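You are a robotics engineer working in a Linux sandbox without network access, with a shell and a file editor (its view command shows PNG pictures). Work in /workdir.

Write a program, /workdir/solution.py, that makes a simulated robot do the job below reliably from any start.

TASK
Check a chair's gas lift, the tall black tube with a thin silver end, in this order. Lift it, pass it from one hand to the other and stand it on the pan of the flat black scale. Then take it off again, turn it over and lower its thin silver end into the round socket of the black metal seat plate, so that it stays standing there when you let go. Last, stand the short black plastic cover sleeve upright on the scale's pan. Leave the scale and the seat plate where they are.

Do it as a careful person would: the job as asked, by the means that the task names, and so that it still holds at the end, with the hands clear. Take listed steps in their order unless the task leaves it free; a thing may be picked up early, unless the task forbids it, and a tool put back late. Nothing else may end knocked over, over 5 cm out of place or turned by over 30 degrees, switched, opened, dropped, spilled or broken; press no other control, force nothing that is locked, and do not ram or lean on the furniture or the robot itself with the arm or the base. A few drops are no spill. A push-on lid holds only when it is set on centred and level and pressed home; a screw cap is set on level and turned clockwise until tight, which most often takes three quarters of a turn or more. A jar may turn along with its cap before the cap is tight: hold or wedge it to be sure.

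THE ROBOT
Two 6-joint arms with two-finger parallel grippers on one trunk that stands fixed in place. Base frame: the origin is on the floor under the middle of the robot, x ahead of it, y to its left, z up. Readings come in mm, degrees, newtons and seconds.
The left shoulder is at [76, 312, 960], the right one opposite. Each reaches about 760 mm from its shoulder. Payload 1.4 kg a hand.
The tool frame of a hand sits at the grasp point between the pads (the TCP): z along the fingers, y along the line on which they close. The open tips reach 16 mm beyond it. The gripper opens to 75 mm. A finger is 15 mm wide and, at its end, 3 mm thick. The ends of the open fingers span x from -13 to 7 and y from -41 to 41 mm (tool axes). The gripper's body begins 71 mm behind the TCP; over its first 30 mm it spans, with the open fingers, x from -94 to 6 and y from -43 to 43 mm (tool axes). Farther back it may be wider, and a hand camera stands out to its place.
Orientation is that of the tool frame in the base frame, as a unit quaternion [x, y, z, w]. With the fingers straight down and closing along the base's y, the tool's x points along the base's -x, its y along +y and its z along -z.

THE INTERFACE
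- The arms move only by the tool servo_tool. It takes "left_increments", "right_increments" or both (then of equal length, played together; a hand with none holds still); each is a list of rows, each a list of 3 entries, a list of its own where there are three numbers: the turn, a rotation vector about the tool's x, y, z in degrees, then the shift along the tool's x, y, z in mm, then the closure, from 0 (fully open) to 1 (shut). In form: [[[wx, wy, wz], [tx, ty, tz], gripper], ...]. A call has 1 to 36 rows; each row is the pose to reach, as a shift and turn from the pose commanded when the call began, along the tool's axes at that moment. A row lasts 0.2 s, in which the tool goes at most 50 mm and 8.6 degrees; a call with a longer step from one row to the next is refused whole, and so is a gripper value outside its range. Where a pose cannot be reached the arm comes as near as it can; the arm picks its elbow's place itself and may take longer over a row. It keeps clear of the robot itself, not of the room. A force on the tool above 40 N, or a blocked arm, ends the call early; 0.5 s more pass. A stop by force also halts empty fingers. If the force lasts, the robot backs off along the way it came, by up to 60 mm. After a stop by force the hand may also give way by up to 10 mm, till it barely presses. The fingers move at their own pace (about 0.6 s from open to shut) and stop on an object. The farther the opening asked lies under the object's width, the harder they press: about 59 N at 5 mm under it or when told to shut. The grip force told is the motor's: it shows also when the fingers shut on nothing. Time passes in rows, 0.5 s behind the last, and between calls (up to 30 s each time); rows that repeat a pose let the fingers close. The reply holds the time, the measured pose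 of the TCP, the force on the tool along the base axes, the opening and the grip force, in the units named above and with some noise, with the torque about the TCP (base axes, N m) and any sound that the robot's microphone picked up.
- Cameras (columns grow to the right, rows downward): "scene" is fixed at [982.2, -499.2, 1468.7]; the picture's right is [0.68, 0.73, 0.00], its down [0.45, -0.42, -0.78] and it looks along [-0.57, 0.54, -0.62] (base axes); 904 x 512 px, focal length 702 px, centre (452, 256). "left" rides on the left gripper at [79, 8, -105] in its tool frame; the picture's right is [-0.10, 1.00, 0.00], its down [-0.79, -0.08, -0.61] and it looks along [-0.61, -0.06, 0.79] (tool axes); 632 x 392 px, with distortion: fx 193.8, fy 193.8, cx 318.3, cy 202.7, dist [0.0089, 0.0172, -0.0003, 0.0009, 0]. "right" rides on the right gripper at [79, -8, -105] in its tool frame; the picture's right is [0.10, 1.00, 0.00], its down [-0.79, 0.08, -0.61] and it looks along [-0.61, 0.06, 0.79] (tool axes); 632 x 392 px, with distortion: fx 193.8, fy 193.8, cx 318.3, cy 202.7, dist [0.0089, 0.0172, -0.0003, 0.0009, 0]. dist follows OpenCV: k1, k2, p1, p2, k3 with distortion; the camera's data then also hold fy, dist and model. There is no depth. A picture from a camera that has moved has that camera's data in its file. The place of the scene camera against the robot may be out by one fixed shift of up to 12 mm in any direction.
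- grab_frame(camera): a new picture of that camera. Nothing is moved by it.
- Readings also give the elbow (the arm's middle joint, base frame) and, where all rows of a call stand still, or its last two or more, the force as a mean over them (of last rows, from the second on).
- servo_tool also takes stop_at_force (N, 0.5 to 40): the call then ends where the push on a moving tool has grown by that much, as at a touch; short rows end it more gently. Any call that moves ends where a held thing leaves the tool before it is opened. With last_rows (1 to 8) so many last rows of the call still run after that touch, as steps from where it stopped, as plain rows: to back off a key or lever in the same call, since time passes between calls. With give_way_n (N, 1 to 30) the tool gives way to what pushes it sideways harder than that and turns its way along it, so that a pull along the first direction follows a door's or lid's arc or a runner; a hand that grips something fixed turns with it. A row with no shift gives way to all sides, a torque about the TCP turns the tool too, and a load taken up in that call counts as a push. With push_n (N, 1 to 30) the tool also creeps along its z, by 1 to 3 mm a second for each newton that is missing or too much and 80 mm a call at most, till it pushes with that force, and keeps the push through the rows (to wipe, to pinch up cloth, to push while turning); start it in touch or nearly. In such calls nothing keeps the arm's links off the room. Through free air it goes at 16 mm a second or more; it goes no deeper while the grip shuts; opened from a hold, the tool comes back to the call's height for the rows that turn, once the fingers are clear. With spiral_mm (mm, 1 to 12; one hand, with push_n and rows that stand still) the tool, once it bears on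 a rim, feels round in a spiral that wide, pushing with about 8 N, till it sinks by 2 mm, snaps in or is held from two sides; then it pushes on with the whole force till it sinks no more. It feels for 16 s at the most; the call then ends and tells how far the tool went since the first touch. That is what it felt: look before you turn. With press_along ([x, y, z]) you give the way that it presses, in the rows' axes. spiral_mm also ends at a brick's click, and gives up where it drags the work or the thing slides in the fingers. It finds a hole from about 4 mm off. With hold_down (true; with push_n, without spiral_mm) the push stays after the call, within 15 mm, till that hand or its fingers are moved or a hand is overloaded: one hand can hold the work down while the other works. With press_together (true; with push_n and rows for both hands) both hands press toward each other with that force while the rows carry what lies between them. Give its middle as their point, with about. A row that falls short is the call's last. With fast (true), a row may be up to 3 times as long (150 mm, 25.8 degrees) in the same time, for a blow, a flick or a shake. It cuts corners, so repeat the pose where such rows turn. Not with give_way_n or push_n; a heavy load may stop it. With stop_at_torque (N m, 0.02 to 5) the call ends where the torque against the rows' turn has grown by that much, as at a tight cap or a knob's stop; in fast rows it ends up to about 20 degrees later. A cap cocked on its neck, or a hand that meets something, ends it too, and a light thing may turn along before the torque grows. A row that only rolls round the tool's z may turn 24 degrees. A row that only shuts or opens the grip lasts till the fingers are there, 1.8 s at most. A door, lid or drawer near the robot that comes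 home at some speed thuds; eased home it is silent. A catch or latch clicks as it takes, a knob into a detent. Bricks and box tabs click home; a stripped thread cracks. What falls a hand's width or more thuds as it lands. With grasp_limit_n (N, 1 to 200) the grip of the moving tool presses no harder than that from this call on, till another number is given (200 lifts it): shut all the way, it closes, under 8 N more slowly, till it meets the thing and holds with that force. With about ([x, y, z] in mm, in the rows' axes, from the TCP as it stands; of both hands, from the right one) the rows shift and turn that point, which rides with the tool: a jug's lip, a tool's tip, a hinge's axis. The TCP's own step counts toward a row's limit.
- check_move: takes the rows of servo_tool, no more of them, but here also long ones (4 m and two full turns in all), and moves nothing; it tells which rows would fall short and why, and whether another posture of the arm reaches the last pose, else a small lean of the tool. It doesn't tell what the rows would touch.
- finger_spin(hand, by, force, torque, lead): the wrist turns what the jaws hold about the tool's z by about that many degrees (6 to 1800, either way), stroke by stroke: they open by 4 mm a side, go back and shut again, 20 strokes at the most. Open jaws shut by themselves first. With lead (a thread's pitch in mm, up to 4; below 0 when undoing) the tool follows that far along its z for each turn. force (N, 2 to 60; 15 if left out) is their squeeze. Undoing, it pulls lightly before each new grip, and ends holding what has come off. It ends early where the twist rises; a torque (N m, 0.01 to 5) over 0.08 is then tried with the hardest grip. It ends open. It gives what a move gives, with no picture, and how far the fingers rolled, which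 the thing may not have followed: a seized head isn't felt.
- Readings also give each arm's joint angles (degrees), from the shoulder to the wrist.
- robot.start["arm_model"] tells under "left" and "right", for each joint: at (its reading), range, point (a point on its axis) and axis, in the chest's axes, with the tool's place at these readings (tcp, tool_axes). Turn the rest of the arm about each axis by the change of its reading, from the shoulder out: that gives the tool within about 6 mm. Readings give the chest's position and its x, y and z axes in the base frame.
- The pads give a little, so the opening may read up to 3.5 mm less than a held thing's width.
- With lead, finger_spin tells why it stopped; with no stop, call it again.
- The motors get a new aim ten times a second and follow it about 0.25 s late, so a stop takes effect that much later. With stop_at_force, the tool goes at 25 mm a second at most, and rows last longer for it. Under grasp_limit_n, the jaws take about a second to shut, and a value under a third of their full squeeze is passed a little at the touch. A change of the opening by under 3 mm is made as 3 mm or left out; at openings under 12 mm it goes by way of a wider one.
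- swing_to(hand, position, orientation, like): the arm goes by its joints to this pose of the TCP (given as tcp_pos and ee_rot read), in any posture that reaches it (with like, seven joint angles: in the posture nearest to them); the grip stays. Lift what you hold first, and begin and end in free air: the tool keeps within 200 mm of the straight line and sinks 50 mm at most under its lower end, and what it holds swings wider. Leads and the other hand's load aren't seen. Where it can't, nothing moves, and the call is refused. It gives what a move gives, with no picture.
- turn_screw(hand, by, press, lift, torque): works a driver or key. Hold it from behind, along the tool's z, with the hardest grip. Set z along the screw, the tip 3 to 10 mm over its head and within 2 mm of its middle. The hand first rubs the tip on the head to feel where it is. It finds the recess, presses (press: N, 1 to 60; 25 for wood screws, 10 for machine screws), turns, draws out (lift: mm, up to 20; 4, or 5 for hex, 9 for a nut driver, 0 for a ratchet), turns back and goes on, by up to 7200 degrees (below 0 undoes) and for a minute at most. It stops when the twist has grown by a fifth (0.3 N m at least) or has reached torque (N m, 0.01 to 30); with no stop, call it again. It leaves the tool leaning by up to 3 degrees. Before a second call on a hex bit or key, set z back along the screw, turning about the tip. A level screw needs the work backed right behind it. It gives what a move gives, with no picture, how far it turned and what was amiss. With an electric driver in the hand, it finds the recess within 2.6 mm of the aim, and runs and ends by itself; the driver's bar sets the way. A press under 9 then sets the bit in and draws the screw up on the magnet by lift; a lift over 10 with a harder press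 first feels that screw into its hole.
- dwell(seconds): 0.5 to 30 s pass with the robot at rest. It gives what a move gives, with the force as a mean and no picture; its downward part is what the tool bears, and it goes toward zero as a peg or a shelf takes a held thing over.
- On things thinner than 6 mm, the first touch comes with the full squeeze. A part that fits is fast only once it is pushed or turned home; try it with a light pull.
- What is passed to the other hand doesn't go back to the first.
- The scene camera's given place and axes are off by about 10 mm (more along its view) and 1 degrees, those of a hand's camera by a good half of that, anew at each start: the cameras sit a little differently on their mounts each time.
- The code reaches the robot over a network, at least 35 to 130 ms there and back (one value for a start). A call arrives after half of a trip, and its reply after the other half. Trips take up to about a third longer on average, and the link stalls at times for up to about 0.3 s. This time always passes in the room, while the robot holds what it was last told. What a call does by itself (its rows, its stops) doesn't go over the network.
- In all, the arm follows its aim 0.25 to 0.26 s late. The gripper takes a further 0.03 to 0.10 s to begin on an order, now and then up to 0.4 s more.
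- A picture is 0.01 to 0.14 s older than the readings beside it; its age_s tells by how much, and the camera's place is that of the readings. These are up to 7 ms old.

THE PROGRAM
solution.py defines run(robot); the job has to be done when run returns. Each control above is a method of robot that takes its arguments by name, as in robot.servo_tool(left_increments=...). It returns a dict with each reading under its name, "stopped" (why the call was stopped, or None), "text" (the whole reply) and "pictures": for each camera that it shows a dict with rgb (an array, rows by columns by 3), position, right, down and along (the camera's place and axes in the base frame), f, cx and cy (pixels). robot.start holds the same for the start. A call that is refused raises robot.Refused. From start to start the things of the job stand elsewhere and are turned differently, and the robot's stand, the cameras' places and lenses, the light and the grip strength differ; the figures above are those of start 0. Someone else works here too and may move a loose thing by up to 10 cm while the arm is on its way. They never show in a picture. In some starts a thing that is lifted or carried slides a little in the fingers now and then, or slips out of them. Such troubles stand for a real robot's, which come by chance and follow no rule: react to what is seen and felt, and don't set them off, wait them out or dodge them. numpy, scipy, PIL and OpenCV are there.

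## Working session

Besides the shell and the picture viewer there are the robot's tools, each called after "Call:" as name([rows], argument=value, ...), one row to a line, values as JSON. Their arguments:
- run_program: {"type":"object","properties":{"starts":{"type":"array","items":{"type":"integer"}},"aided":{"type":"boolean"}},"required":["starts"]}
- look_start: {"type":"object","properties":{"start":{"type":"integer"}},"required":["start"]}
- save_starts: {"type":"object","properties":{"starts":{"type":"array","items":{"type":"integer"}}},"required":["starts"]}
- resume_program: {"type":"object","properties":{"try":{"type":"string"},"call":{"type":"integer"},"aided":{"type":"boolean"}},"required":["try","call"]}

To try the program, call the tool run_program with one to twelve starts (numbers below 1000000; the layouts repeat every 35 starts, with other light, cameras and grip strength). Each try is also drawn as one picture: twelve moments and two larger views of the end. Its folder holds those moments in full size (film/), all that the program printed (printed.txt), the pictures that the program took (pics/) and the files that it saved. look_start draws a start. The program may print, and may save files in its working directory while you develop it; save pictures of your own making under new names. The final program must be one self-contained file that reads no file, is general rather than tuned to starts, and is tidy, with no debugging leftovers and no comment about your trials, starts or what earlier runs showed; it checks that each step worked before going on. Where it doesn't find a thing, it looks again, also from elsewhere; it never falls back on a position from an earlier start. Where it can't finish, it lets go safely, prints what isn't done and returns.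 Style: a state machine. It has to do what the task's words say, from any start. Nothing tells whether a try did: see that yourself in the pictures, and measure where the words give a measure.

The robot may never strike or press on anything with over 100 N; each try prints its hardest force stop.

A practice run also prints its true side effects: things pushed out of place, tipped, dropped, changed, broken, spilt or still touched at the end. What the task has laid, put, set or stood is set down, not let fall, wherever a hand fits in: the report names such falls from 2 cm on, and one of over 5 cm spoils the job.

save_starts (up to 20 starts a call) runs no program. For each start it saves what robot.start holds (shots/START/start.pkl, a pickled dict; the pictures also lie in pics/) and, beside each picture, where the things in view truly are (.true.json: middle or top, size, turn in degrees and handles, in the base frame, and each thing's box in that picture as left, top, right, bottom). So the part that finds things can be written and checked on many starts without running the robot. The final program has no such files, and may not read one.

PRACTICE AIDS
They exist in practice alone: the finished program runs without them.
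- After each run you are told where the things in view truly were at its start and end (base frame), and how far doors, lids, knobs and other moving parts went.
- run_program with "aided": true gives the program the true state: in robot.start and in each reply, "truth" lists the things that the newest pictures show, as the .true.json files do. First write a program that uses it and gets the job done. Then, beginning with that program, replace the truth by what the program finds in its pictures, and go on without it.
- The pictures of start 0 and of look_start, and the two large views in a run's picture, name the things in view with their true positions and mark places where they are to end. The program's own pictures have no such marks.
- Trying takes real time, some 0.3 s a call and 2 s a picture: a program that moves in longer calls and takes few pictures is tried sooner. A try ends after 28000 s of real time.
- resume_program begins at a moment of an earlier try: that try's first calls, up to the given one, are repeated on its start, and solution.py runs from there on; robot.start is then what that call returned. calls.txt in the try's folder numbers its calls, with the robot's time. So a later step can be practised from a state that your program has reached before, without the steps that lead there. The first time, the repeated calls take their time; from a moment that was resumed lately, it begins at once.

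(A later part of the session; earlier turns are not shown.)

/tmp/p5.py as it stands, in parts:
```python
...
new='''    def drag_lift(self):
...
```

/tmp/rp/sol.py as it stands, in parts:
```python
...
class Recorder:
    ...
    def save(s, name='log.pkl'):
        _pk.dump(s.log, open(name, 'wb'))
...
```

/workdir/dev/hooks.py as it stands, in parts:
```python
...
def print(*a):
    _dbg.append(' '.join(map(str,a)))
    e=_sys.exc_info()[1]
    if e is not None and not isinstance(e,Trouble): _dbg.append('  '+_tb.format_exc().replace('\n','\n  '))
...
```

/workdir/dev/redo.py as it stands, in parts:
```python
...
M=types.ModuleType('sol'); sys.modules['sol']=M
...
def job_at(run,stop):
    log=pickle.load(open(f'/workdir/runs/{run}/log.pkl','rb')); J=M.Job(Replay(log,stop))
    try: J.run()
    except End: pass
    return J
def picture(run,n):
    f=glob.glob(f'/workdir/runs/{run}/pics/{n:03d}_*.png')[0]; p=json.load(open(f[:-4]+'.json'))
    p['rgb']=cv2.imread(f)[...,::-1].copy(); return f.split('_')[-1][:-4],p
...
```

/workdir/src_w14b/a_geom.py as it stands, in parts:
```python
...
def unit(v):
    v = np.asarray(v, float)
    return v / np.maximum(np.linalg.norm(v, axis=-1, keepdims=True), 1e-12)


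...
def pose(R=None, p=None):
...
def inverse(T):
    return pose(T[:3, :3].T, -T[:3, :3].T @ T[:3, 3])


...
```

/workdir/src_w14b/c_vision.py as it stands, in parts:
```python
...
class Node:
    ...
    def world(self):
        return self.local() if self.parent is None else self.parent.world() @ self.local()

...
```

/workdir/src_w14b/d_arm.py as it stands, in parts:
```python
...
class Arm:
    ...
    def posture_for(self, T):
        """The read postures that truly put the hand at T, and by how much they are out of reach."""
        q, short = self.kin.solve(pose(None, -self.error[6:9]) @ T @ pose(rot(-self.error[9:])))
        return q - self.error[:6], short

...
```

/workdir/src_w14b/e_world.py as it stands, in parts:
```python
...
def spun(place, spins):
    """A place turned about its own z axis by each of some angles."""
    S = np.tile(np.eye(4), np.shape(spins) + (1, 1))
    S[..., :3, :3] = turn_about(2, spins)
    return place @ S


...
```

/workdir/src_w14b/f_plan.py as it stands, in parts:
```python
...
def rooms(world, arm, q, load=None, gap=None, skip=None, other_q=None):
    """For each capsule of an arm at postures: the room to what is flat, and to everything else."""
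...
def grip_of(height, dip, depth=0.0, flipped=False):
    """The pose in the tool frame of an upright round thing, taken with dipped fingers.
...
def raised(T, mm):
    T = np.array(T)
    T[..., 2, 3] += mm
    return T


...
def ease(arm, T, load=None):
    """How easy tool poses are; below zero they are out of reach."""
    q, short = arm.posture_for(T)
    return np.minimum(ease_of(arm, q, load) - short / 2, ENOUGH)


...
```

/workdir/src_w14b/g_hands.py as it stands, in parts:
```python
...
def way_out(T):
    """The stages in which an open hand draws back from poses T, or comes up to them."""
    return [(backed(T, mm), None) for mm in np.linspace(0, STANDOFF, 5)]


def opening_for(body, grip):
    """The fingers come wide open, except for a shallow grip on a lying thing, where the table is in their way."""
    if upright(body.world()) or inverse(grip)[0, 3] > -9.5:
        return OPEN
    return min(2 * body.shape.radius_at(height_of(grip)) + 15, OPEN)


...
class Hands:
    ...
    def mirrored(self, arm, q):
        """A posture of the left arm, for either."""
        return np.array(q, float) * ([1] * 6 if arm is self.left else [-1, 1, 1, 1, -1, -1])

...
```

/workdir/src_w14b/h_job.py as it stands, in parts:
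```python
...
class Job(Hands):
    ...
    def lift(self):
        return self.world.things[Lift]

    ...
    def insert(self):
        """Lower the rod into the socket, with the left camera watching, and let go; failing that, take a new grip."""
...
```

```bash
cd /workdir && python3 - <<'E'
from PIL import Image, ImageDraw
names="116_scene 117_right 122_scene 123_right 127_scene 128_right 134_scene 136_right 211_scene 212_right 214_scene 215_right 222_scene 224_right".split()
W,H=452,280
im=Image.new('RGB',(W*4,H*4))
for i,n in enumerate(names):
    p=Image.open(f'runs/054_start291/pics/{n}.png').convert('RGB').resize((W,H))
    ImageDraw.Draw(p).text((4,4),n,fill=(255,255,0))
    im.paste(p,((i%4)*W,(i//4)*H))
im.save('/tmp/m291.png')
E
sed -n 22,212p src/h_job.py
```

```text
class Job(Hands):
    """A state machine: each state is a method that gives the next one.

    Most of them return to decide, which goes by how things stand, so the work is taken up again
    at the right step after any trouble."""

    AGAINST_THE_ROOM = ([0, -10, -20, 15, 0, 0], [40, -10, -15, 25, 0, 0], [20, -5, -10, 40, 0, 0])
    OVER_THE_TABLE = ([-12, 8, -10, 85, 0, 0], [24, 12, -12, 85, 0, 0], [0, 30, -38, 85, 0, 0], [55, 0, -10, 85, 0, 0])
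    MOST_STEPS, MOST_TROUBLES, MOST_VAIN_SEARCHES, MOST_FETCHES, INSERTIONS_PER_GRIP = 120, 18, 4, 8, 4

    def __init__(self, robot):
        super().__init__(robot)
        self.mishaps = (Trouble, robot.Refused, ArithmeticError, LookupError, ValueError)
        self.passed = self.weighed = self.seated = self.covered = False
        self.vain_searches = self.fetches = self.insertions = 0

    @property
    def lift(self):
        return self.world.things[Lift]

    @property
    def cover(self):
        return self.world.things[Cover]

    @property
    def holder(self):
        return next((arm for arm in self.arms if arm.load is not None), None)

    def run(self):
        state, troubles = self.survey, 0
        for _ in range(self.MOST_STEPS):
            try:
                state = state()
            except self.mishaps as trouble:
                print(f"Trouble in {state.__name__}: {trouble}")
                state, troubles = self.recover, troubles + 1
            if state is None:
                return print("The gas lift is weighed and stands in the socket; the cover sleeve stands on the scale.")
            if troubles > self.MOST_TROUBLES or self.vain_searches > self.MOST_VAIN_SEARCHES:
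                break
        self.give_up()

    def decide(self):
        """Choose the next step; a cover sleeve that was searched for in vain waits until the lift is seated."""
        world, arm = self.world, self.holder
        missing = {type(shape) for shape in world.missing()}
        if missing - {Cover}:
            return self.search
        self.seated = self.weighed and world.in_socket()
        self.covered = self.covered and self.seated and not missing and world.on_pan(self.cover)
        if missing and (self.seated or not self.vain_searches):
            return self.search
        if not world.bare.any():
            return self.chart
        if arm is None:
            return self.inspect if self.covered else self.take_cover if self.seated else self.take_lift
        if arm.load is not self.lift:
            return self.stand_cover
        rod_down, height = arm.load.local()[0, 2] > 0, height_of(arm.load.local())
        if rod_down:
            return self.lay_down if not self.weighed else self.insert if missing else self.fetch_cover
        if not self.passed:
            return self.pass_over if arm is self.left and height > Lift.TUBE else self.stand_aside
        return self.lay_down if self.weighed and abs(height - Lift.BALANCE) < 35 else self.weigh

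    # -- finding things

    def survey(self):
        """Calibrate the cameras and find the things in the scene camera's picture."""
        world = self.world
        world.register_scene()
        for shape in world.missing():
            fit, T = world.find(shape, world.views["scene"])
            if fit > PLAIN:
                world.rest(shape, T, 6)
        self.look()
        for arm in self.arms:
            pictures, postures = [self.robot.start["pictures"][arm.name]], list(self.AGAINST_THE_ROOM)
            while world.calibrate_mount(arm, pictures) < 0.88 and postures:
                self.go(arm, self.mirrored(arm, postures.pop()))
                pictures.append(self.robot.grab_frame(camera=arm.name)["pictures"][arm.name])
        self.look(*self.arms)
        return self.decide

    def search(self):
        """Look for what is missing, or has been knocked away, with all cameras from here and then from elsewhere."""
        world = self.world
        if Cover in world.things and world.denials(self.cover, world.views.values()):
            world.forget(self.cover)
        guesses = {shape: [] for shape in world.missing()}
        stations = [(arm, self.mirrored(arm, q)) for q in self.OVER_THE_TABLE for arm in self.arms]
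        if self.holder is not None:
            stations = [(arm, q) for arm, q in stations if arm.load is None and clearance(world, arm, q) > 30]
        for arm, q in [(None, None)] + stations:
            if arm is not None:
                if self.holder is None:
                    self.park(arm.other)
                self.go(arm, q)
            self.look(*self.arms)
            for shape in world.missing():
                found = [world.seek(shape, view) for view in world.views.values()]
                guesses[shape] += [guess for guess in found if world.credible(shape, *guess)]
                if any(fit > PLAIN for fit, _ in guesses[shape]):
                    world.adopt(shape, guesses[shape])
            if not world.missing():
                break
        for shape in world.missing():
            if not guesses[shape]:
                self.vain_searches += 1
                raise Trouble(f"the {shape.name} isn't to be found")
            world.adopt(shape, guesses[shape])
        self.look(*self.arms)
        return self.decide

    def chart(self):
        """Map the bare table, where the lift can be laid down for a new grip."""
        self.world.remember_scene()
        for q in self.OVER_THE_TABLE[:2]:
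            for view in self.world.views.values():
                self.world.map_table(view)
            self.go(self.right, self.mirrored(self.right, q))
            self.look(self.right)
        self.world.map_table(self.world.views["right"])
        return self.decide

    # -- the gas lift

    def grips_for_the_socket(self):
        """ROD_DOWN, with the costs raised by how hard each grip makes it to reach the socket."""
        seat = spun(self.world.seat(), SPINS)
        return [(grip, cost + ENOUGH - ease(self.right, seat @ inverse(grip), (self.lift.shape, grip)).max())
                for grip, cost in ROD_DOWN]

    def take_lift(self):
        left, right, stands = self.left, self.right, upright(self.lift.world())
        kinds = [ROD_UP, ROD_DOWN] + [FALLEN_LIFT] * (not stands)
        if self.passed:
            ways = [(right, self.grips_for_the_socket())] * (self.weighed and not stands)
            ways += [(arm, grips) for arm in (right, left) for grips in kinds]
        else:
            ways = [(left, BY_THE_ROD)] * stands + [(arm, grips) for grips in kinds for arm in (left, right)]
        for arm, grips in ways:
            _, grip, spin = self.hold_for(arm, self.lift, grips)
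            if grip is not None:
                if arm is left:
                    self.passed = self.weighed = False
                self.take(arm, self.lift, grip, spin)
                return self.decide
        return self.drag_lift

    def drag_lift(self):
        """The lift has rolled where it can't be lifted, so pinch one of its ends and drag it to a better place."""
        world, lift = self.world, self.lift
        holds = [(arm, *self.hold_for(arm, lift, BY_AN_END)) for arm in self.arms]
        arm, _, grip, spin = max(holds, key=lambda hold: hold[1])
        if grip is None or upright(lift.world()):
            if not world.confirms(lift, share=0.75):
                world.forget(lift)
            raise Trouble("no hand reaches the gas lift")
        end = self.drag_goal(arm, spun(lift.world(), spin), grip)
        self.park(arm.other)
        self.close_on(arm, lift, grip, spin)
        play({arm: arm.shift_load(0.4)})
        arm.line(end @ inverse(grip), 8.0, free=False)
        play({arm: arm.shift_load(0.0)})
        self.let_go(arm, end, 15)
        return self.decide

    def drag_goal(self, arm, start, grip):
        """A pose to which the lying lift can be dragged without pushing anything, and where it is easy to take."""
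        world, shape, heights = self.world, self.lift.shape, np.linspace(15, Lift.LENGTH - 15, 6)
        pinch = apply(start, height_of(grip) * UP)
        ways = turn_about(2, np.arange(-120, 121, 15)) @ unit((arm.kin.foot - pinch) * [1, 1, 0])
        moves = [(mm * way, turn) for mm in range(50, 260, 40) for way in ways for turn in range(-75, 76, 25)]
        sweep = np.array([[shifted(turned(start, rot(share * turn * UP), pinch), share * shift) for shift, turn in moves]
                          for share in (0.2, 0.45, 0.7, 1)])
        points = along(sweep, heights)
        beside = world.off_flats(points.reshape(-1, 3)).reshape(points.shape[:-1])
        clear = (beside > np.minimum(world.off_flats(along(start, heights)) - 2, 32)).all((0, 2))
        easy = np.max([ease(hand, spun(sweep[-1], spin) @ inverse(grips[0][0])) for hand in self.arms
                       for grips in (ROD_UP, ROD_DOWN) for spin in spins_for(start)[:3]], axis=0)
        cost = np.maximum(70 - world.elbow_room(points[-1]).min(-1), 0) / 5 - np.minimum(easy, 10) / 2
        cost += [np.linalg.norm(shift) / 40 + abs(turn) / 25 for shift, turn in moves]
        T = sweep @ inverse(grip)
        stages = [(stage, (shape, grip)) for stage in T] + way_out(T[-1])[1:]
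        score = rate(world, arm, stages, np.where(clear, cost, np.inf), gap=opening_for(self.lift, grip), skip=self.lift,
                     other_q=self.mirrored(arm.other, self.PARKED))
        if not np.isfinite(score).any():
            raise Trouble("there is no room to drag the gas lift")
        return sweep[-1, score.argmax()]
```

View /tmp/m291.png

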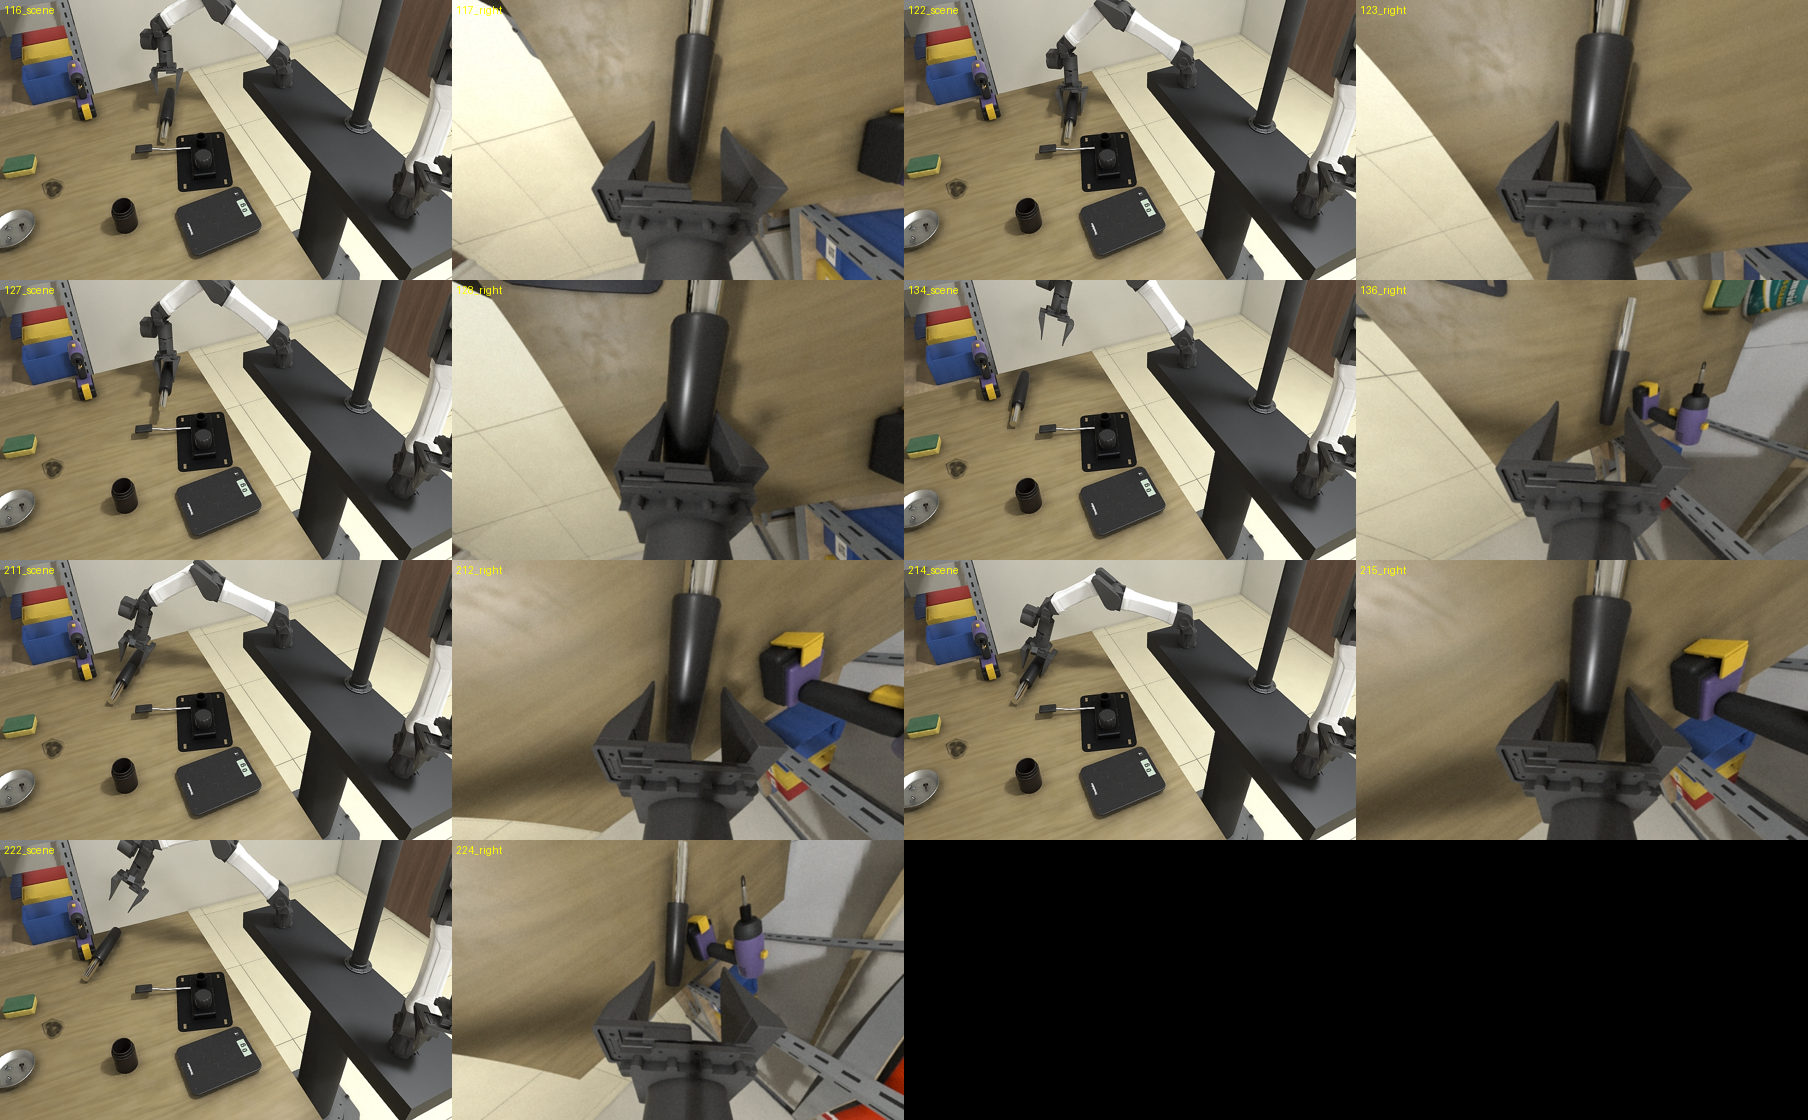

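```bash
cd /workdir && cat dev/redo.py; cat dev/t285b.py | head -60; grep -n "BY_AN_END" -A6 src/f_plan.py src/g_hands.py | head -60; grep -n "def hold_for" -A32 src/g_hands.py; grep -n "^def rate" -A48 src/f_plan.py
```

```text
"""Rebuilds a world from a logged try, then shows it the pictures of another try on the same start."""
import sys,types,glob,pickle,time,json,numpy as np,cv2
sys.path.insert(0,'/workdir/dev')
M=types.ModuleType('sol'); sys.modules['sol']=M
exec(''.join(open(f).read() for f in sorted(glob.glob('/workdir/src/[a-h]_*.py'))),M.__dict__)
np.set_printoptions(suppress=True,precision=1,linewidth=200)
class End(BaseException): pass
class Replay:
    class Refused(Exception): pass
    def __init__(s,log,stop): s.all=log; s.start=log[0][2]; s.i=0; s.stop=stop
    def __getattr__(s,name):
        def g(**k):
            s.i+=1
            if s.i>=s.stop: raise End()
            assert s.all[s.i][0]==name,(s.i,name,s.all[s.i][0])
            return s.all[s.i][2]
        return g
def job_at(run,stop):
    log=pickle.load(open(f'/workdir/runs/{run}/log.pkl','rb')); J=M.Job(Replay(log,stop))
    try: J.run()
    except End: pass
    return J
def picture(run,n):
    f=glob.glob(f'/workdir/runs/{run}/pics/{n:03d}_*.png')[0]; p=json.load(open(f[:-4]+'.json'))
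    p['rgb']=cv2.imread(f)[...,::-1].copy(); return f.split('_')[-1][:-4],p
class Shown:
    def __init__(s,pics): s.pics=pics
    def grab_frame(s,camera): return {'pictures':{camera:s.pics[camera]}}
def show(W,run,numbers):
    pics=dict(picture(run,n) for n in numbers)
    for name,a in W.arms.items():
        if name in pics:
            a.q=a.aim=a.kin.solve(M.camera_pose(pics[name])@M.inverse(a.nominal_mount))[0]; a.gap=75.; a.closure=0.; a.place_hand()
    W.robot=Shown(pics); return W.look(*[n for n in pics if n!='scene'])
def freeze(W):
    for v in list(W.views.values())+[W.before]+[a.sample_view for a in W.arms.values()]: v.maps={}
    keep=W.robot
    for a in W.arms.values(): a.robot=None
    W.robot=None; s=pickle.dumps(W); W.robot=keep; return s
if __name__=='__main__':
    run,stop=sys.argv[1],int(sys.argv[2]); J=job_at(run,stop); W=J.world
    print({k.name:M.apply(b.world(),[0,0,145*(k is M.Lift)]) for k,b in W.things.items()},[a.load is not None for a in J.arms])
    open(f'/tmp/w_{run}.pkl','wb').write(freeze(W))
import sys; sys.path.insert(0,'/workdir/dev')
from redo import *
snaps=pickle.load(open('/tmp/w285_0.pkl','rb'))
for s in snaps[int(sys.argv[1])::2]:
    W=pickle.loads(s); sh=next(x for x in W.ruled_out if x.name=='cover sleeve'); o=[]
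    for n,v in W.views.items():
        fit,T=W.seek(sh,v); p=M.apply(T,[0,0,31]); o.append(f"{n[0]} {fit:.2f} {p.round()} credible at .5: {W.credible(sh,.5,T)}")
    print(' | '.join(o),flush=True)
124:    def hold_for(self, arm, body, grips):
125-        """The best way for an arm to take a thing with one of some (grip, cost): score, grip, spin."""
126-        best, spins = (-np.inf, None, None), spins_for(body.world())
127-        for grip, cost in sorted(grips, key=lambda g: g[1]):
128-            if -cost > best[0]:
129-                score = self.rate_hold(arm, spun(body.world(), spins), body.shape, grip, cost)
130-                best = max(best, (score.max(), grip, spins[score.argmax()]), key=lambda hold: hold[0])
131-        return best
132-
133-    def close_on(self, arm, body, grip, spin):
134-        """Come up to a thing in steps, correcting by sight, and close the fingers on it."""
135-        def wish():
136-            return spun(body.world(), spin) @ inverse(grip)
137-
138-        def goal(back):
139-            return arm.pose_at(arm.posture_for(backed(wish(), back))[0])
140-
141-        def come_to(back, lead=0.0):
142-            T = goal(back)
143-            arm.line(shifted(T, lead), free=back > 0)
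144-            miss = (arm.hand.world() - T)[:3, 3]
145-            if np.linalg.norm(miss) > 20:
146-                arm.sore_spots.append(arm.q)
147-                raise Trouble(f"the {arm.name} hand is held up")
148-            self.sight(body, arm, *watchers)
149-            if ease(arm, wish()) < -1:
150-                raise Trouble(f"the {body.shape.name} needs another grip")
151-            return miss
152-
153-        watchers = [arm.other] * (body.parent is not None)
154-        if opening_for(body, grip) < OPEN:
155-            arm.grip(1 - opening_for(body, grip) / OPEN)
156-        above = raised(goal(STANDOFF), HOVER)
149:def rate(world, arm, stages, cost=0.0, most=1200, **situation):
150-    """Score ways of doing something; each stage is (tool poses, load), with one pose for each way.
151-
152-    A way gets marks up to ENOUGH for its ease, its room over what is flat and its room elsewhere,
153-    and each has to be above zero. Its score is what the marks lack, plus its cost, below zero.
154-    The fingers, the camera and the load need less room, and the load may rest on what is flat."""
155-    marks = np.zeros((3, len(stages[0][0])))
156-    marks[0] = np.min([ease(arm, T, load) for T, load in stages], axis=0)
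157-    order = np.argsort(np.where(marks[0] > 0, cost - marks[0], np.inf))[:most]
158-    marks[1:, order] = ENOUGH
159-    for T, load in stages:
160-        below, room = rooms(world, arm, arm.posture_for(T[order])[0], load, **situation)
161-        below[:, np.r_[arm.FINGERS, arm.CAMERA - 1, arm.CAMERA]] *= 4
162-        below[:, arm.LOAD] += 100
163-        room[:, arm.FINGERS] *= 1.5
164-        room[:, arm.LOAD] *= 2
165-        marks[1:, order] = np.minimum(marks[1:, order], np.min([below, room], axis=-1) / 2)
166-    return np.where((marks > 0).all(0), (marks - ENOUGH).sum(0) - cost, -np.inf)
167-
168-
169-def strain(arm, T):
170-    """A cost that favours straight wrists and short moves, and shuns postures in which the arm was held up."""
171-    q = arm.posture_for(T)[0]
172-    sore = sum(np.exp(-(np.abs(q - spot).max(-1) / 15) ** 2) for spot in arm.sore_spots)
173-    return 0.03 * np.abs(q[..., 4]) + 0.01 * np.abs(q - arm.q).max(-1) + 6 * sore
174-
175-
176-def in_sight(eyes, points, blockers):
177-    """Which points are seen from each eye with a margin past capsules, which may differ from eye to eye."""
178-    blockers = blockers[..., None, :, :]
179-    gaps = segment_distance(eyes[..., None, None, :], points[:, None], blockers[..., :3], blockers[..., 3:6])
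180-    return (gaps > blockers[..., 6] + 8).all(-1)
181-
182-
183-def lookout(world, arm, points, other_q):
184-    """A posture from which an arm's camera sees points well, across the scene camera's line of sight and clear of it."""
185-    random, count, middle, scene = np.random.default_rng(1), 8000, points.mean(0), world.scene.world()[:3, 3]
186-    heading, dip = random.uniform(-180, 180, count), random.uniform(12, 70, count)
187-    sight, distance = tool_axes(heading, dip)[..., 2], random.uniform(200, 600, count)
188-    T = np.tile(np.eye(4), (count, 1, 1))
189-    T[:, :3, :3] = tool_axes(heading + random.uniform(-40, 40, count), dip + random.uniform(5, 40, count))
190-    eyes = middle - distance[:, None] * sight
191-    T[:, :3, 3] = eyes - T[:, :3, :3] @ arm.mount.local()[:3, 3]
192-    easy = ease(arm, T) > 8
193-    T, eyes, heading, distance = T[easy], eyes[easy], heading[easy], distance[easy]
194-    q = arm.posture_for(T)[0]
195-    own, other = arm.capsules(q), arm.other.capsules(other_q, load=arm.other.carried())
196-    below, room = rooms(world, arm, q, other_q=other_q)
197-    room = np.min([below - 20, room, capsule_distance(own, other) - 25], axis=(0, 2))
```

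```bash
cd /workdir && for d in runs/*; do s=${d##*start}; s=${s%%_*}; if [ -f $d/log.pkl ] && [ $((10#$s % 35)) = 11 ]; then echo $d $(wc -l < $d/calls.txt); fi; done 2>/dev/null; grep -n "BY_AN_END" -B1 -A4 src/*.py | head -40; grep -n "def rate_hold" -A22 src/g_hands.py; grep -n "^def rooms" -A30 src/f_plan.py; grep -n "^def ease" -A16 src/f_plan.py; cat runs/054_start291/pics/222_scene.json | head -50
```

```text
runs/006_start11 120
runs/042_start221 210
src/h_job.py-16-               for dip in (0, 25, -25, 45, -45, 60) for depth in (-2, -10) for flipped in (False, True)]
src/h_job.py:17:BY_AN_END = [(grip_of(height, dip, -11, flipped), abs(dip) / 15) for height in (230, 265, 35)
src/h_job.py-18-             for dip in (0, 25, -25, 50, -50) for flipped in (False, True)]
src/h_job.py-19-COVER_GRIP, SURE_HOLD = grip_of(51, 26, -4), -16.0
src/h_job.py-20-
src/h_job.py-21-
--
src/h_job.py-174-        world, lift = self.world, self.lift
src/h_job.py:175:        holds = [(arm, *self.hold_for(arm, lift, BY_AN_END)) for arm in self.arms]
src/h_job.py-176-        arm, _, grip, spin = max(holds, key=lambda hold: hold[1])
src/h_job.py-177-        if grip is None or upright(lift.world()):
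src/h_job.py-178-            if not world.confirms(lift, share=0.75):
src/h_job.py-179-                world.forget(lift)
117:    def rate_hold(self, arm, places, shape, grip, cost):
118-        """Score taking a thing with a grip, and lifting it, were it at each of some places."""
119-        T, body = places @ inverse(grip), self.world.things[type(shape)]
120-        stages = way_out(T) + [(raised(T, HOVER), (shape, grip))]
121-        return rate(self.world, arm, stages, cost + strain(arm, T), gap=opening_for(body, grip), skip=body,
122-                    other_q=self.mirrored(arm.other, self.PARKED))
123-
124-    def hold_for(self, arm, body, grips):
125-        """The best way for an arm to take a thing with one of some (grip, cost): score, grip, spin."""
126-        best, spins = (-np.inf, None, None), spins_for(body.world())
127-        for grip, cost in sorted(grips, key=lambda g: g[1]):
128-            if -cost > best[0]:
129-                score = self.rate_hold(arm, spun(body.world(), spins), body.shape, grip, cost)
130-                best = max(best, (score.max(), grip, spins[score.argmax()]), key=lambda hold: hold[0])
131-        return best
132-
133-    def close_on(self, arm, body, grip, spin):
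134-        """Come up to a thing in steps, correcting by sight, and close the fingers on it."""
135-        def wish():
136-            return spun(body.world(), spin) @ inverse(grip)
137-
138-        def goal(back):
139-            return arm.pose_at(arm.posture_for(backed(wish(), back))[0])
17:def rooms(world, arm, q, load=None, gap=None, skip=None, other_q=None):
18-    """For each capsule of an arm at postures: the room to what is flat, and to everything else."""
19-    moving = arm.capsules(q, gap, load)
20-    fixed = [POLE, arm.other.capsules(arm.other.q if other_q is None else other_q) + [0, 0, 0, 0, 0, 0, 6]]
21-    below = np.minimum(moving[..., 2], moving[..., 5]) - moving[..., 6] - TABLE
22-    for body in world.things.values():
23-        if body not in (arm.load, skip) and (load is None or body.shape is not load[0]):
24-            fixed.append(moved_capsules(body.world(), body.shape.capsules))
25-            if body.shape.slab is not None:
26-                below = np.minimum(below, box_distance(moving, body.world(), -body.shape.slab, body.shape.slab))
27-    room = capsule_distance(moving, np.concatenate(fixed))
28-    room[..., 2:] = np.minimum(room[..., 2:], box_distance(moving[..., 2:, :], np.eye(4), Chest.LOW, Chest.HIGH))
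29-    ahead, behind = moving[..., arm.CAMERA:, None, :], moving[..., None, arm.LINKS, :]
30-    fold = segment_distance(ahead[..., :3], ahead[..., 3:6], behind[..., :3], behind[..., 3:6]) - ahead[..., 6] - behind[..., 6]
31-    room[..., arm.CAMERA:] = np.minimum(room[..., arm.CAMERA:], fold.min(-1))
32-    return below, room
33-
34-
35-def clearance(world, arm, q):
36-    """The least room round an arm and its load at postures."""
37-    return np.minimum(*rooms(world, arm, q, arm.carried())).min(-1)
38-
39-
40-def headroom(world, arm, q):
41-    """How far an arm and its load stay from what may stand on the parts of the table that aren't known."""
42-    capsules = arm.capsules(q, load=arm.carried())[..., arm.LINKS.stop:, :]
43-    ends = capsules[..., :6].reshape(capsules.shape[:-1] + (2, 3))
44-    if Lift in world.things:
45-        room = np.maximum(ends[..., 2] - TABLE - CLUTTER_HEIGHT, world.elbow_room(ends, clutter_only=True))
46-    else:
47-        room = ends[..., 2] - TABLE - Lift.LENGTH
137:def ease_of(arm, q, load=None):
138-    """The degrees left to a joint limit, a straight elbow or a wrist that lines up two joints."""
139-    slack = np.minimum(arm.kin.slack(q), arm.kin.slack(q + arm.sag(q, load)))
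140-    return np.min([slack, 78 - np.abs(q[..., 4]), (arm.kin.bend(q + arm.error[:6]) - 9.5) / 2.5], axis=0)
141-
142-
143:def ease(arm, T, load=None):
144-    """How easy tool poses are; below zero they are out of reach."""
145-    q, short = arm.posture_for(T)
146-    return np.minimum(ease_of(arm, q, load) - short / 2, ENOUGH)
147-
148-
149-def rate(world, arm, stages, cost=0.0, most=1200, **situation):
150-    """Score ways of doing something; each stage is (tool poses, load), with one pose for each way.
151-
152-    A way gets marks up to ENOUGH for its ease, its room over what is flat and its room elsewhere,
153-    and each has to be above zero. Its score is what the marks lack, plus its cost, below zero.
154-    The fingers, the camera and the load need less room, and the load may rest on what is flat."""
155-    marks = np.zeros((3, len(stages[0][0])))
156-    marks[0] = np.min([ease(arm, T, load) for T, load in stages], axis=0)
157-    order = np.argsort(np.where(marks[0] > 0, cost - marks[0], np.inf))[:most]
158-    marks[1:, order] = ENOUGH
159-    for T, load in stages:
{"position": [712.7, 656.4, 1575.7], "right": [-0.9086, 0.4176, 0.0], "down": [0.2722, 0.5924, -0.7583], "along": [-0.3166, -0.689, -0.6519], "f": 703.4, "cx": 452.0, "cy": 256.0, "age_s": 0.126}
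```

```bash
cd /workdir && sed -n 1,20p src/h_job.py; grep -n "^def grip_of" -A10 src/*.py; grep -n "^def spins_for" -A10 src/*.py; grep -n "^def way_out" -A8 src/*.py; grep -n "^HOVER\|^STANDOFF\|HOVER.*=" src/*.py | head; cat > dev/t291.py <<'E'
import sys; sys.path.insert(0,'/workdir/dev')
from redo import *
p=picture('054_start291',222)[1]
def ray(u,v,z):
    d=np.array(p['along'])+np.array(p['right'])*(u-p['cx'])/p['f']+np.array(p['down'])*(v-p['cy'])/p['f']
    o=np.array(p['position']); return o+d*(z-o[2])/d[2]
print(ray(232,166,741),ray(170,254,735))
E
python3 dev/t291.py; python3 -c "
from PIL import Image
Image.open('/workdir/runs/054_start291/pics/222_scene.png').crop((100,100,340,300)).resize((960,800)).save('/tmp/c.png')"
```

```text
# ---------------------------------------------------------------- the job

# Grips, each with a cost. ROD_UP and ROD_DOWN take the tube so that the hand is at ease with that end up or down.
BY_THE_ROD = [(grip_of(235, dip, 6), cost) for dip, cost in ((40, 0), (28, 4), (52, 4))]
ROD_UP = [(grip_of(128, dip, depth), (dip - 18) / 3 - (depth + 2) / 2) for dip in (18, 30) for depth in (-2, -9)]
ROD_DOWN = [(grip_of(112, dip, depth, True), abs(dip - 18) / 4 - (depth + 2) / 2) for dip in (18, 11, 27) for depth in (-2, -9)]
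ROUND_THE_COVER = [(grip_of(height, dip, depth), (45 - dip) / 10 + (3 - depth) / 4 + max(-14 - depth, 0) ** 2 / 12)
                   for height, dip in ((34, 45), (40, 34), (51, 26), (60, 21), (64.5, 18.5))
                   for depth in (3, -4, -10, -15, -19, -23, -26, -28)]
FALLEN_COVER = [(grip_of(height, dip, depth, flipped), 9 - dip / 12 - depth / 4)
                for height in (18, 46) for flipped in (False, True)
                for dip, depth in ((0, -2), (0, -12), (-20, -6), (-40, -2), (-40, -12), (-55, -8), (-64, -15))]
FALLEN_LIFT = [(grip_of(Lift.BALANCE, dip, depth, flipped), abs(dip) / 15 - depth / 2)
               for dip in (0, 25, -25, 45, -45, 60) for depth in (-2, -10) for flipped in (False, True)]
BY_AN_END = [(grip_of(height, dip, -11, flipped), abs(dip) / 15) for height in (230, 265, 35)
             for dip in (0, 25, -25, 50, -50) for flipped in (False, True)]
COVER_GRIP, SURE_HOLD = grip_of(51, 26, -4), -16.0

src/f_plan.py:118:def grip_of(height, dip, depth=0.0, flipped=False):
src/f_plan.py-119-    """The pose in the tool frame of an upright round thing, taken with dipped fingers.
src/f_plan.py-120-
src/f_plan.py-121-    The grasp point is at a height and a depth beyond the thing's axis; flipped gives the grip
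src/f_plan.py-122-    that has dipped fingers when the thing is upside down."""
src/f_plan.py-123-    R = (HEAD_DOWN[:3, :3] if flipped else np.eye(3)) @ tool_axes(0.0, dip)
src/f_plan.py-124-    return inverse(pose(R, [depth, 0, height]))
src/f_plan.py-125-
src/f_plan.py-126-
src/f_plan.py-127-def raised(T, mm):
src/f_plan.py-128-    T = np.array(T)
src/g_hands.py:9:def spins_for(T):
src/g_hands.py-10-    """The turns about a thing's own axis from which a hand may come."""
src/g_hands.py-11-    if upright(T):
src/g_hands.py-12-        return SPINS
src/g_hands.py-13-    down = T[:3, :3].T @ -UP
src/g_hands.py-14-    return np.degrees(np.arctan2(down[1], down[0])) + np.r_[LEANS, -20, 20, -28, 28, -37, 37, -46, 46]
src/g_hands.py-15-
src/g_hands.py-16-
src/g_hands.py-17-def way_out(T):
src/g_hands.py-18-    """The stages in which an open hand draws back from poses T, or comes up to them."""
src/g_hands.py-19-    return [(backed(T, mm), None) for mm in np.linspace(0, STANDOFF, 5)]
src/g_hands.py:17:def way_out(T):
src/g_hands.py-18-    """The stages in which an open hand draws back from poses T, or comes up to them."""
src/g_hands.py-19-    return [(backed(T, mm), None) for mm in np.linspace(0, STANDOFF, 5)]
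src/g_hands.py-20-
src/g_hands.py-21-
src/g_hands.py-22-def opening_for(body, grip):
src/g_hands.py-23-    """The fingers come wide open, except for a shallow grip on a lying thing, where the table is in their way."""
src/g_hands.py-24-    if upright(body.world()) or inverse(grip)[0, 3] > -9.5:
src/g_hands.py-25-        return OPEN
src/g_hands.py:6:STANDOFF, HOVER, OPEN = 70.0, 50.0, 75.0
src/h_job.py:383:        score = rate(self.world, arm, [(T, load), (raised(T, HOVER), load)], cost, skip=self.cover, other_q=self.PARKED)
[ 611.5 -690.6  741. ] [ 773.4 -453.9  735. ]
```

View /tmp/c.png

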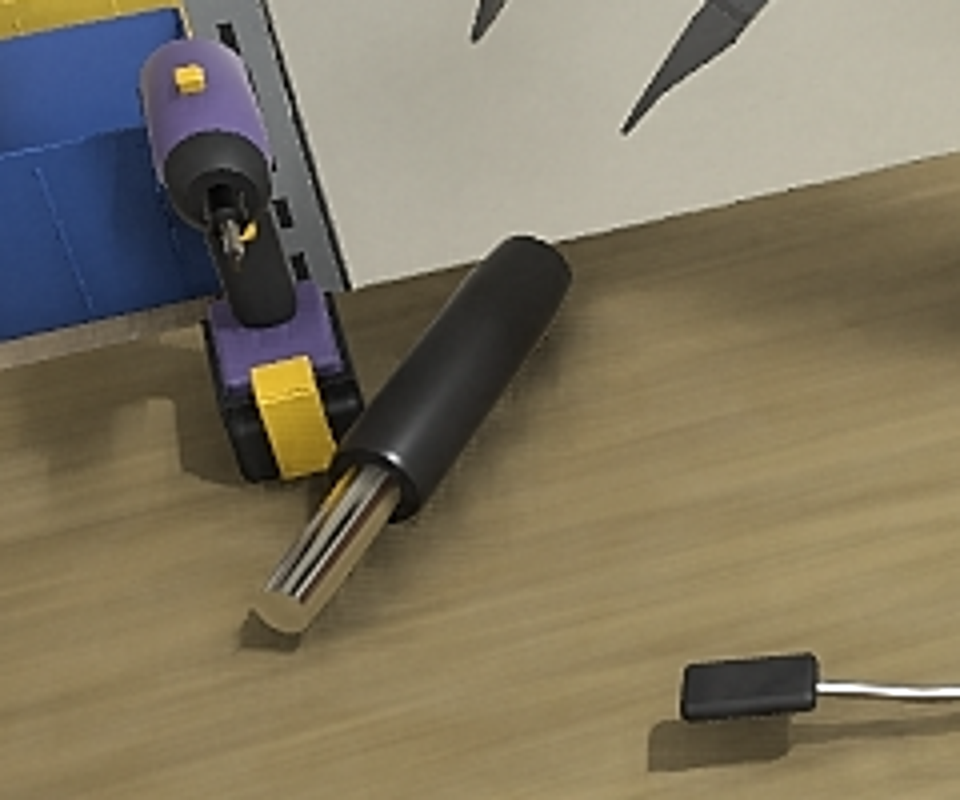

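```bash
cd /workdir && cat > dev/t291.py <<'E'
import sys; sys.path.insert(0,'/workdir/dev')
from redo import *
J=job_at('042_start221',3); W=J.world; arm=J.right
print({k.name:b.world()[:3,3] for k,b in W.things.items()})
a=np.array([611.5,-690.6,741]); b=np.array([773.4,-453.9,741]); z=M.unit(b-a); mid=np.array([715,-587,741.])
x=np.array([0,0,-1.]); T=M.pose(np.c_[x,np.cross(z,x),z],mid-145*z)
print('ends',T[:3,3],T[:3,3]+290*z)
rows=[]
for h in (12,20,35,60,100,140,230,265,280):
  best=[]
  for dip in (0,25,-25,50,-50,65,-65,80,-80):
    for fl in (False,True):
      for depth in (-11,-4):
        g=M.grip_of(h,dip,depth,fl); sp=np.arange(-75,76,3.)
        P=M.spun(T,sp)@M.inverse(g)
        e=np.min([M.ease(arm,S) for S,_ in M.way_out(P)],0); e2=M.ease(arm,M.raised(P,50),(J.lift.shape,g))
        bel=M.rooms(W,arm,arm.posture_for(P)[0],None,gap=M.opening_for(type('B',(),{'world':lambda s:T,'shape':J.lift.shape})(),g),skip=J.lift,other_q=J.mirrored(arm.other,J.PARKED))[0].min(-1)
        ok=bel>0
        if ok.any():
            i=np.argmax(np.where(ok,e,-99)); best.append((round(e[i],1),round(e2[i],1),dip,fl,depth,sp[i],round(bel[i],1)))
  print(h,sorted(best,reverse=True)[:3])
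E
python3 dev/t291.py 2>&1 | sed 's/np.float64//g'
```

```text
{'seat plate': array([ 427.8, -213.2,  715. ]), 'scale': array([474.8,  40. , 715. ]), 'gas lift': array([411., 218., 715.]), 'cover sleeve': array([730. , -67.3, 715. ])}
ends [ 633.1 -706.7  741. ] [ 796.9 -467.3  741. ]
12 [((-4.8), (-5.0), -25, True, -11, (-39.0), (0.0)), ((-4.8), (-5.0), -25, False, -11, (-39.0), (0.0)), ((-10.7), (-11.2), 0, True, -11, (-36.0), (1.1))]
20 [((-4.5), (-4.6), -25, False, -11, (-39.0), (0.0)), ((-5.2), (-5.4), -25, True, -11, (-39.0), (0.1)), ((-10.5), (-10.9), 0, True, -11, (-36.0), (1.1))]
35 [((-6.1), (-6.3), -25, True, -11, (-39.0), (0.1)), ((-9.1), (-9.7), -25, False, -11, (-36.0), (1.6)), ((-10.1), (-10.5), 0, True, -11, (-36.0), (1.1))]
60 [((-8.0), (-8.3), -25, True, -11, (-39.0), (0.2)), ((-8.6), (-7.2), -50, False, -11, (-45.0), (0.4)), ((-8.8), (-9.3), -25, False, -11, (-36.0), (1.6))]
100 [((-4.4), (-4.5), -25, False, -11, (-39.0), (0.1)), ((-9.9), (-8.7), -50, False, -11, (-42.0), (1.9)), ((-10.7), (-11.2), 0, True, -11, (-36.0), (1.1))]
140 [((-6.5), (-6.5), -25, False, -11, (-39.0), (0.3)), ((-8.8), (-7.4), -50, False, -11, (-42.0), (1.8)), ((-12.3), (-9.0), -65, False, -11, (-51.0), (1.8))]
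230 [((7.3), (9.7), -25, False, -11, (-60.0), (0.4)), ((5.9), (9.7), -50, False, -11, (-66.0), (0.1)), ((5.3), (7.6), 0, True, -11, (-57.0), (0.4))]
265 [((1.7), (7.1), -50, False, -11, (-66.0), (0.1)), ((1.2), (5.2), -25, False, -11, (-60.0), (0.4)), ((-1.1), (1.9), 0, True, -11, (-57.0), (1.0))]
280 [((-0.1), (6.3), -50, False, -11, (-69.0), (0.0)), ((-0.1), (4.6), -25, False, -11, (-63.0), (0.2)), ((-1.5), (2.1), 0, True, -11, (-60.0), (0.5))]
```

```bash
cd /workdir && cmp solution.py runs/054_start297/solution.py && echo "identical to the file last run" && python3 -m py_compile solution.py && grep -nE "^(import|from) " solution.py; grep -nEi "open\(|pickle|truth|imread|imwrite|np\.load|np\.save|sleep|TODO|debug" solution.py || echo "no file access, aids or leftovers"; grep -n "print(" solution.py
```

```text
identical to the file last run
1:import re
2:from contextlib import contextmanager, suppress
4:import cv2
5:import numpy as np
6:from scipy.spatial.transform import Rotation
no file access, aids or leftovers
1965:                print(f"Trouble in {state.__name__}: {trouble}")
1968:                return print("The gas lift is weighed and stands in the socket; the cover sleeve stands on the scale.")
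2459:        print("Not done:", "; ".join(step for step, done in steps.items() if not done) or "the last check")
```

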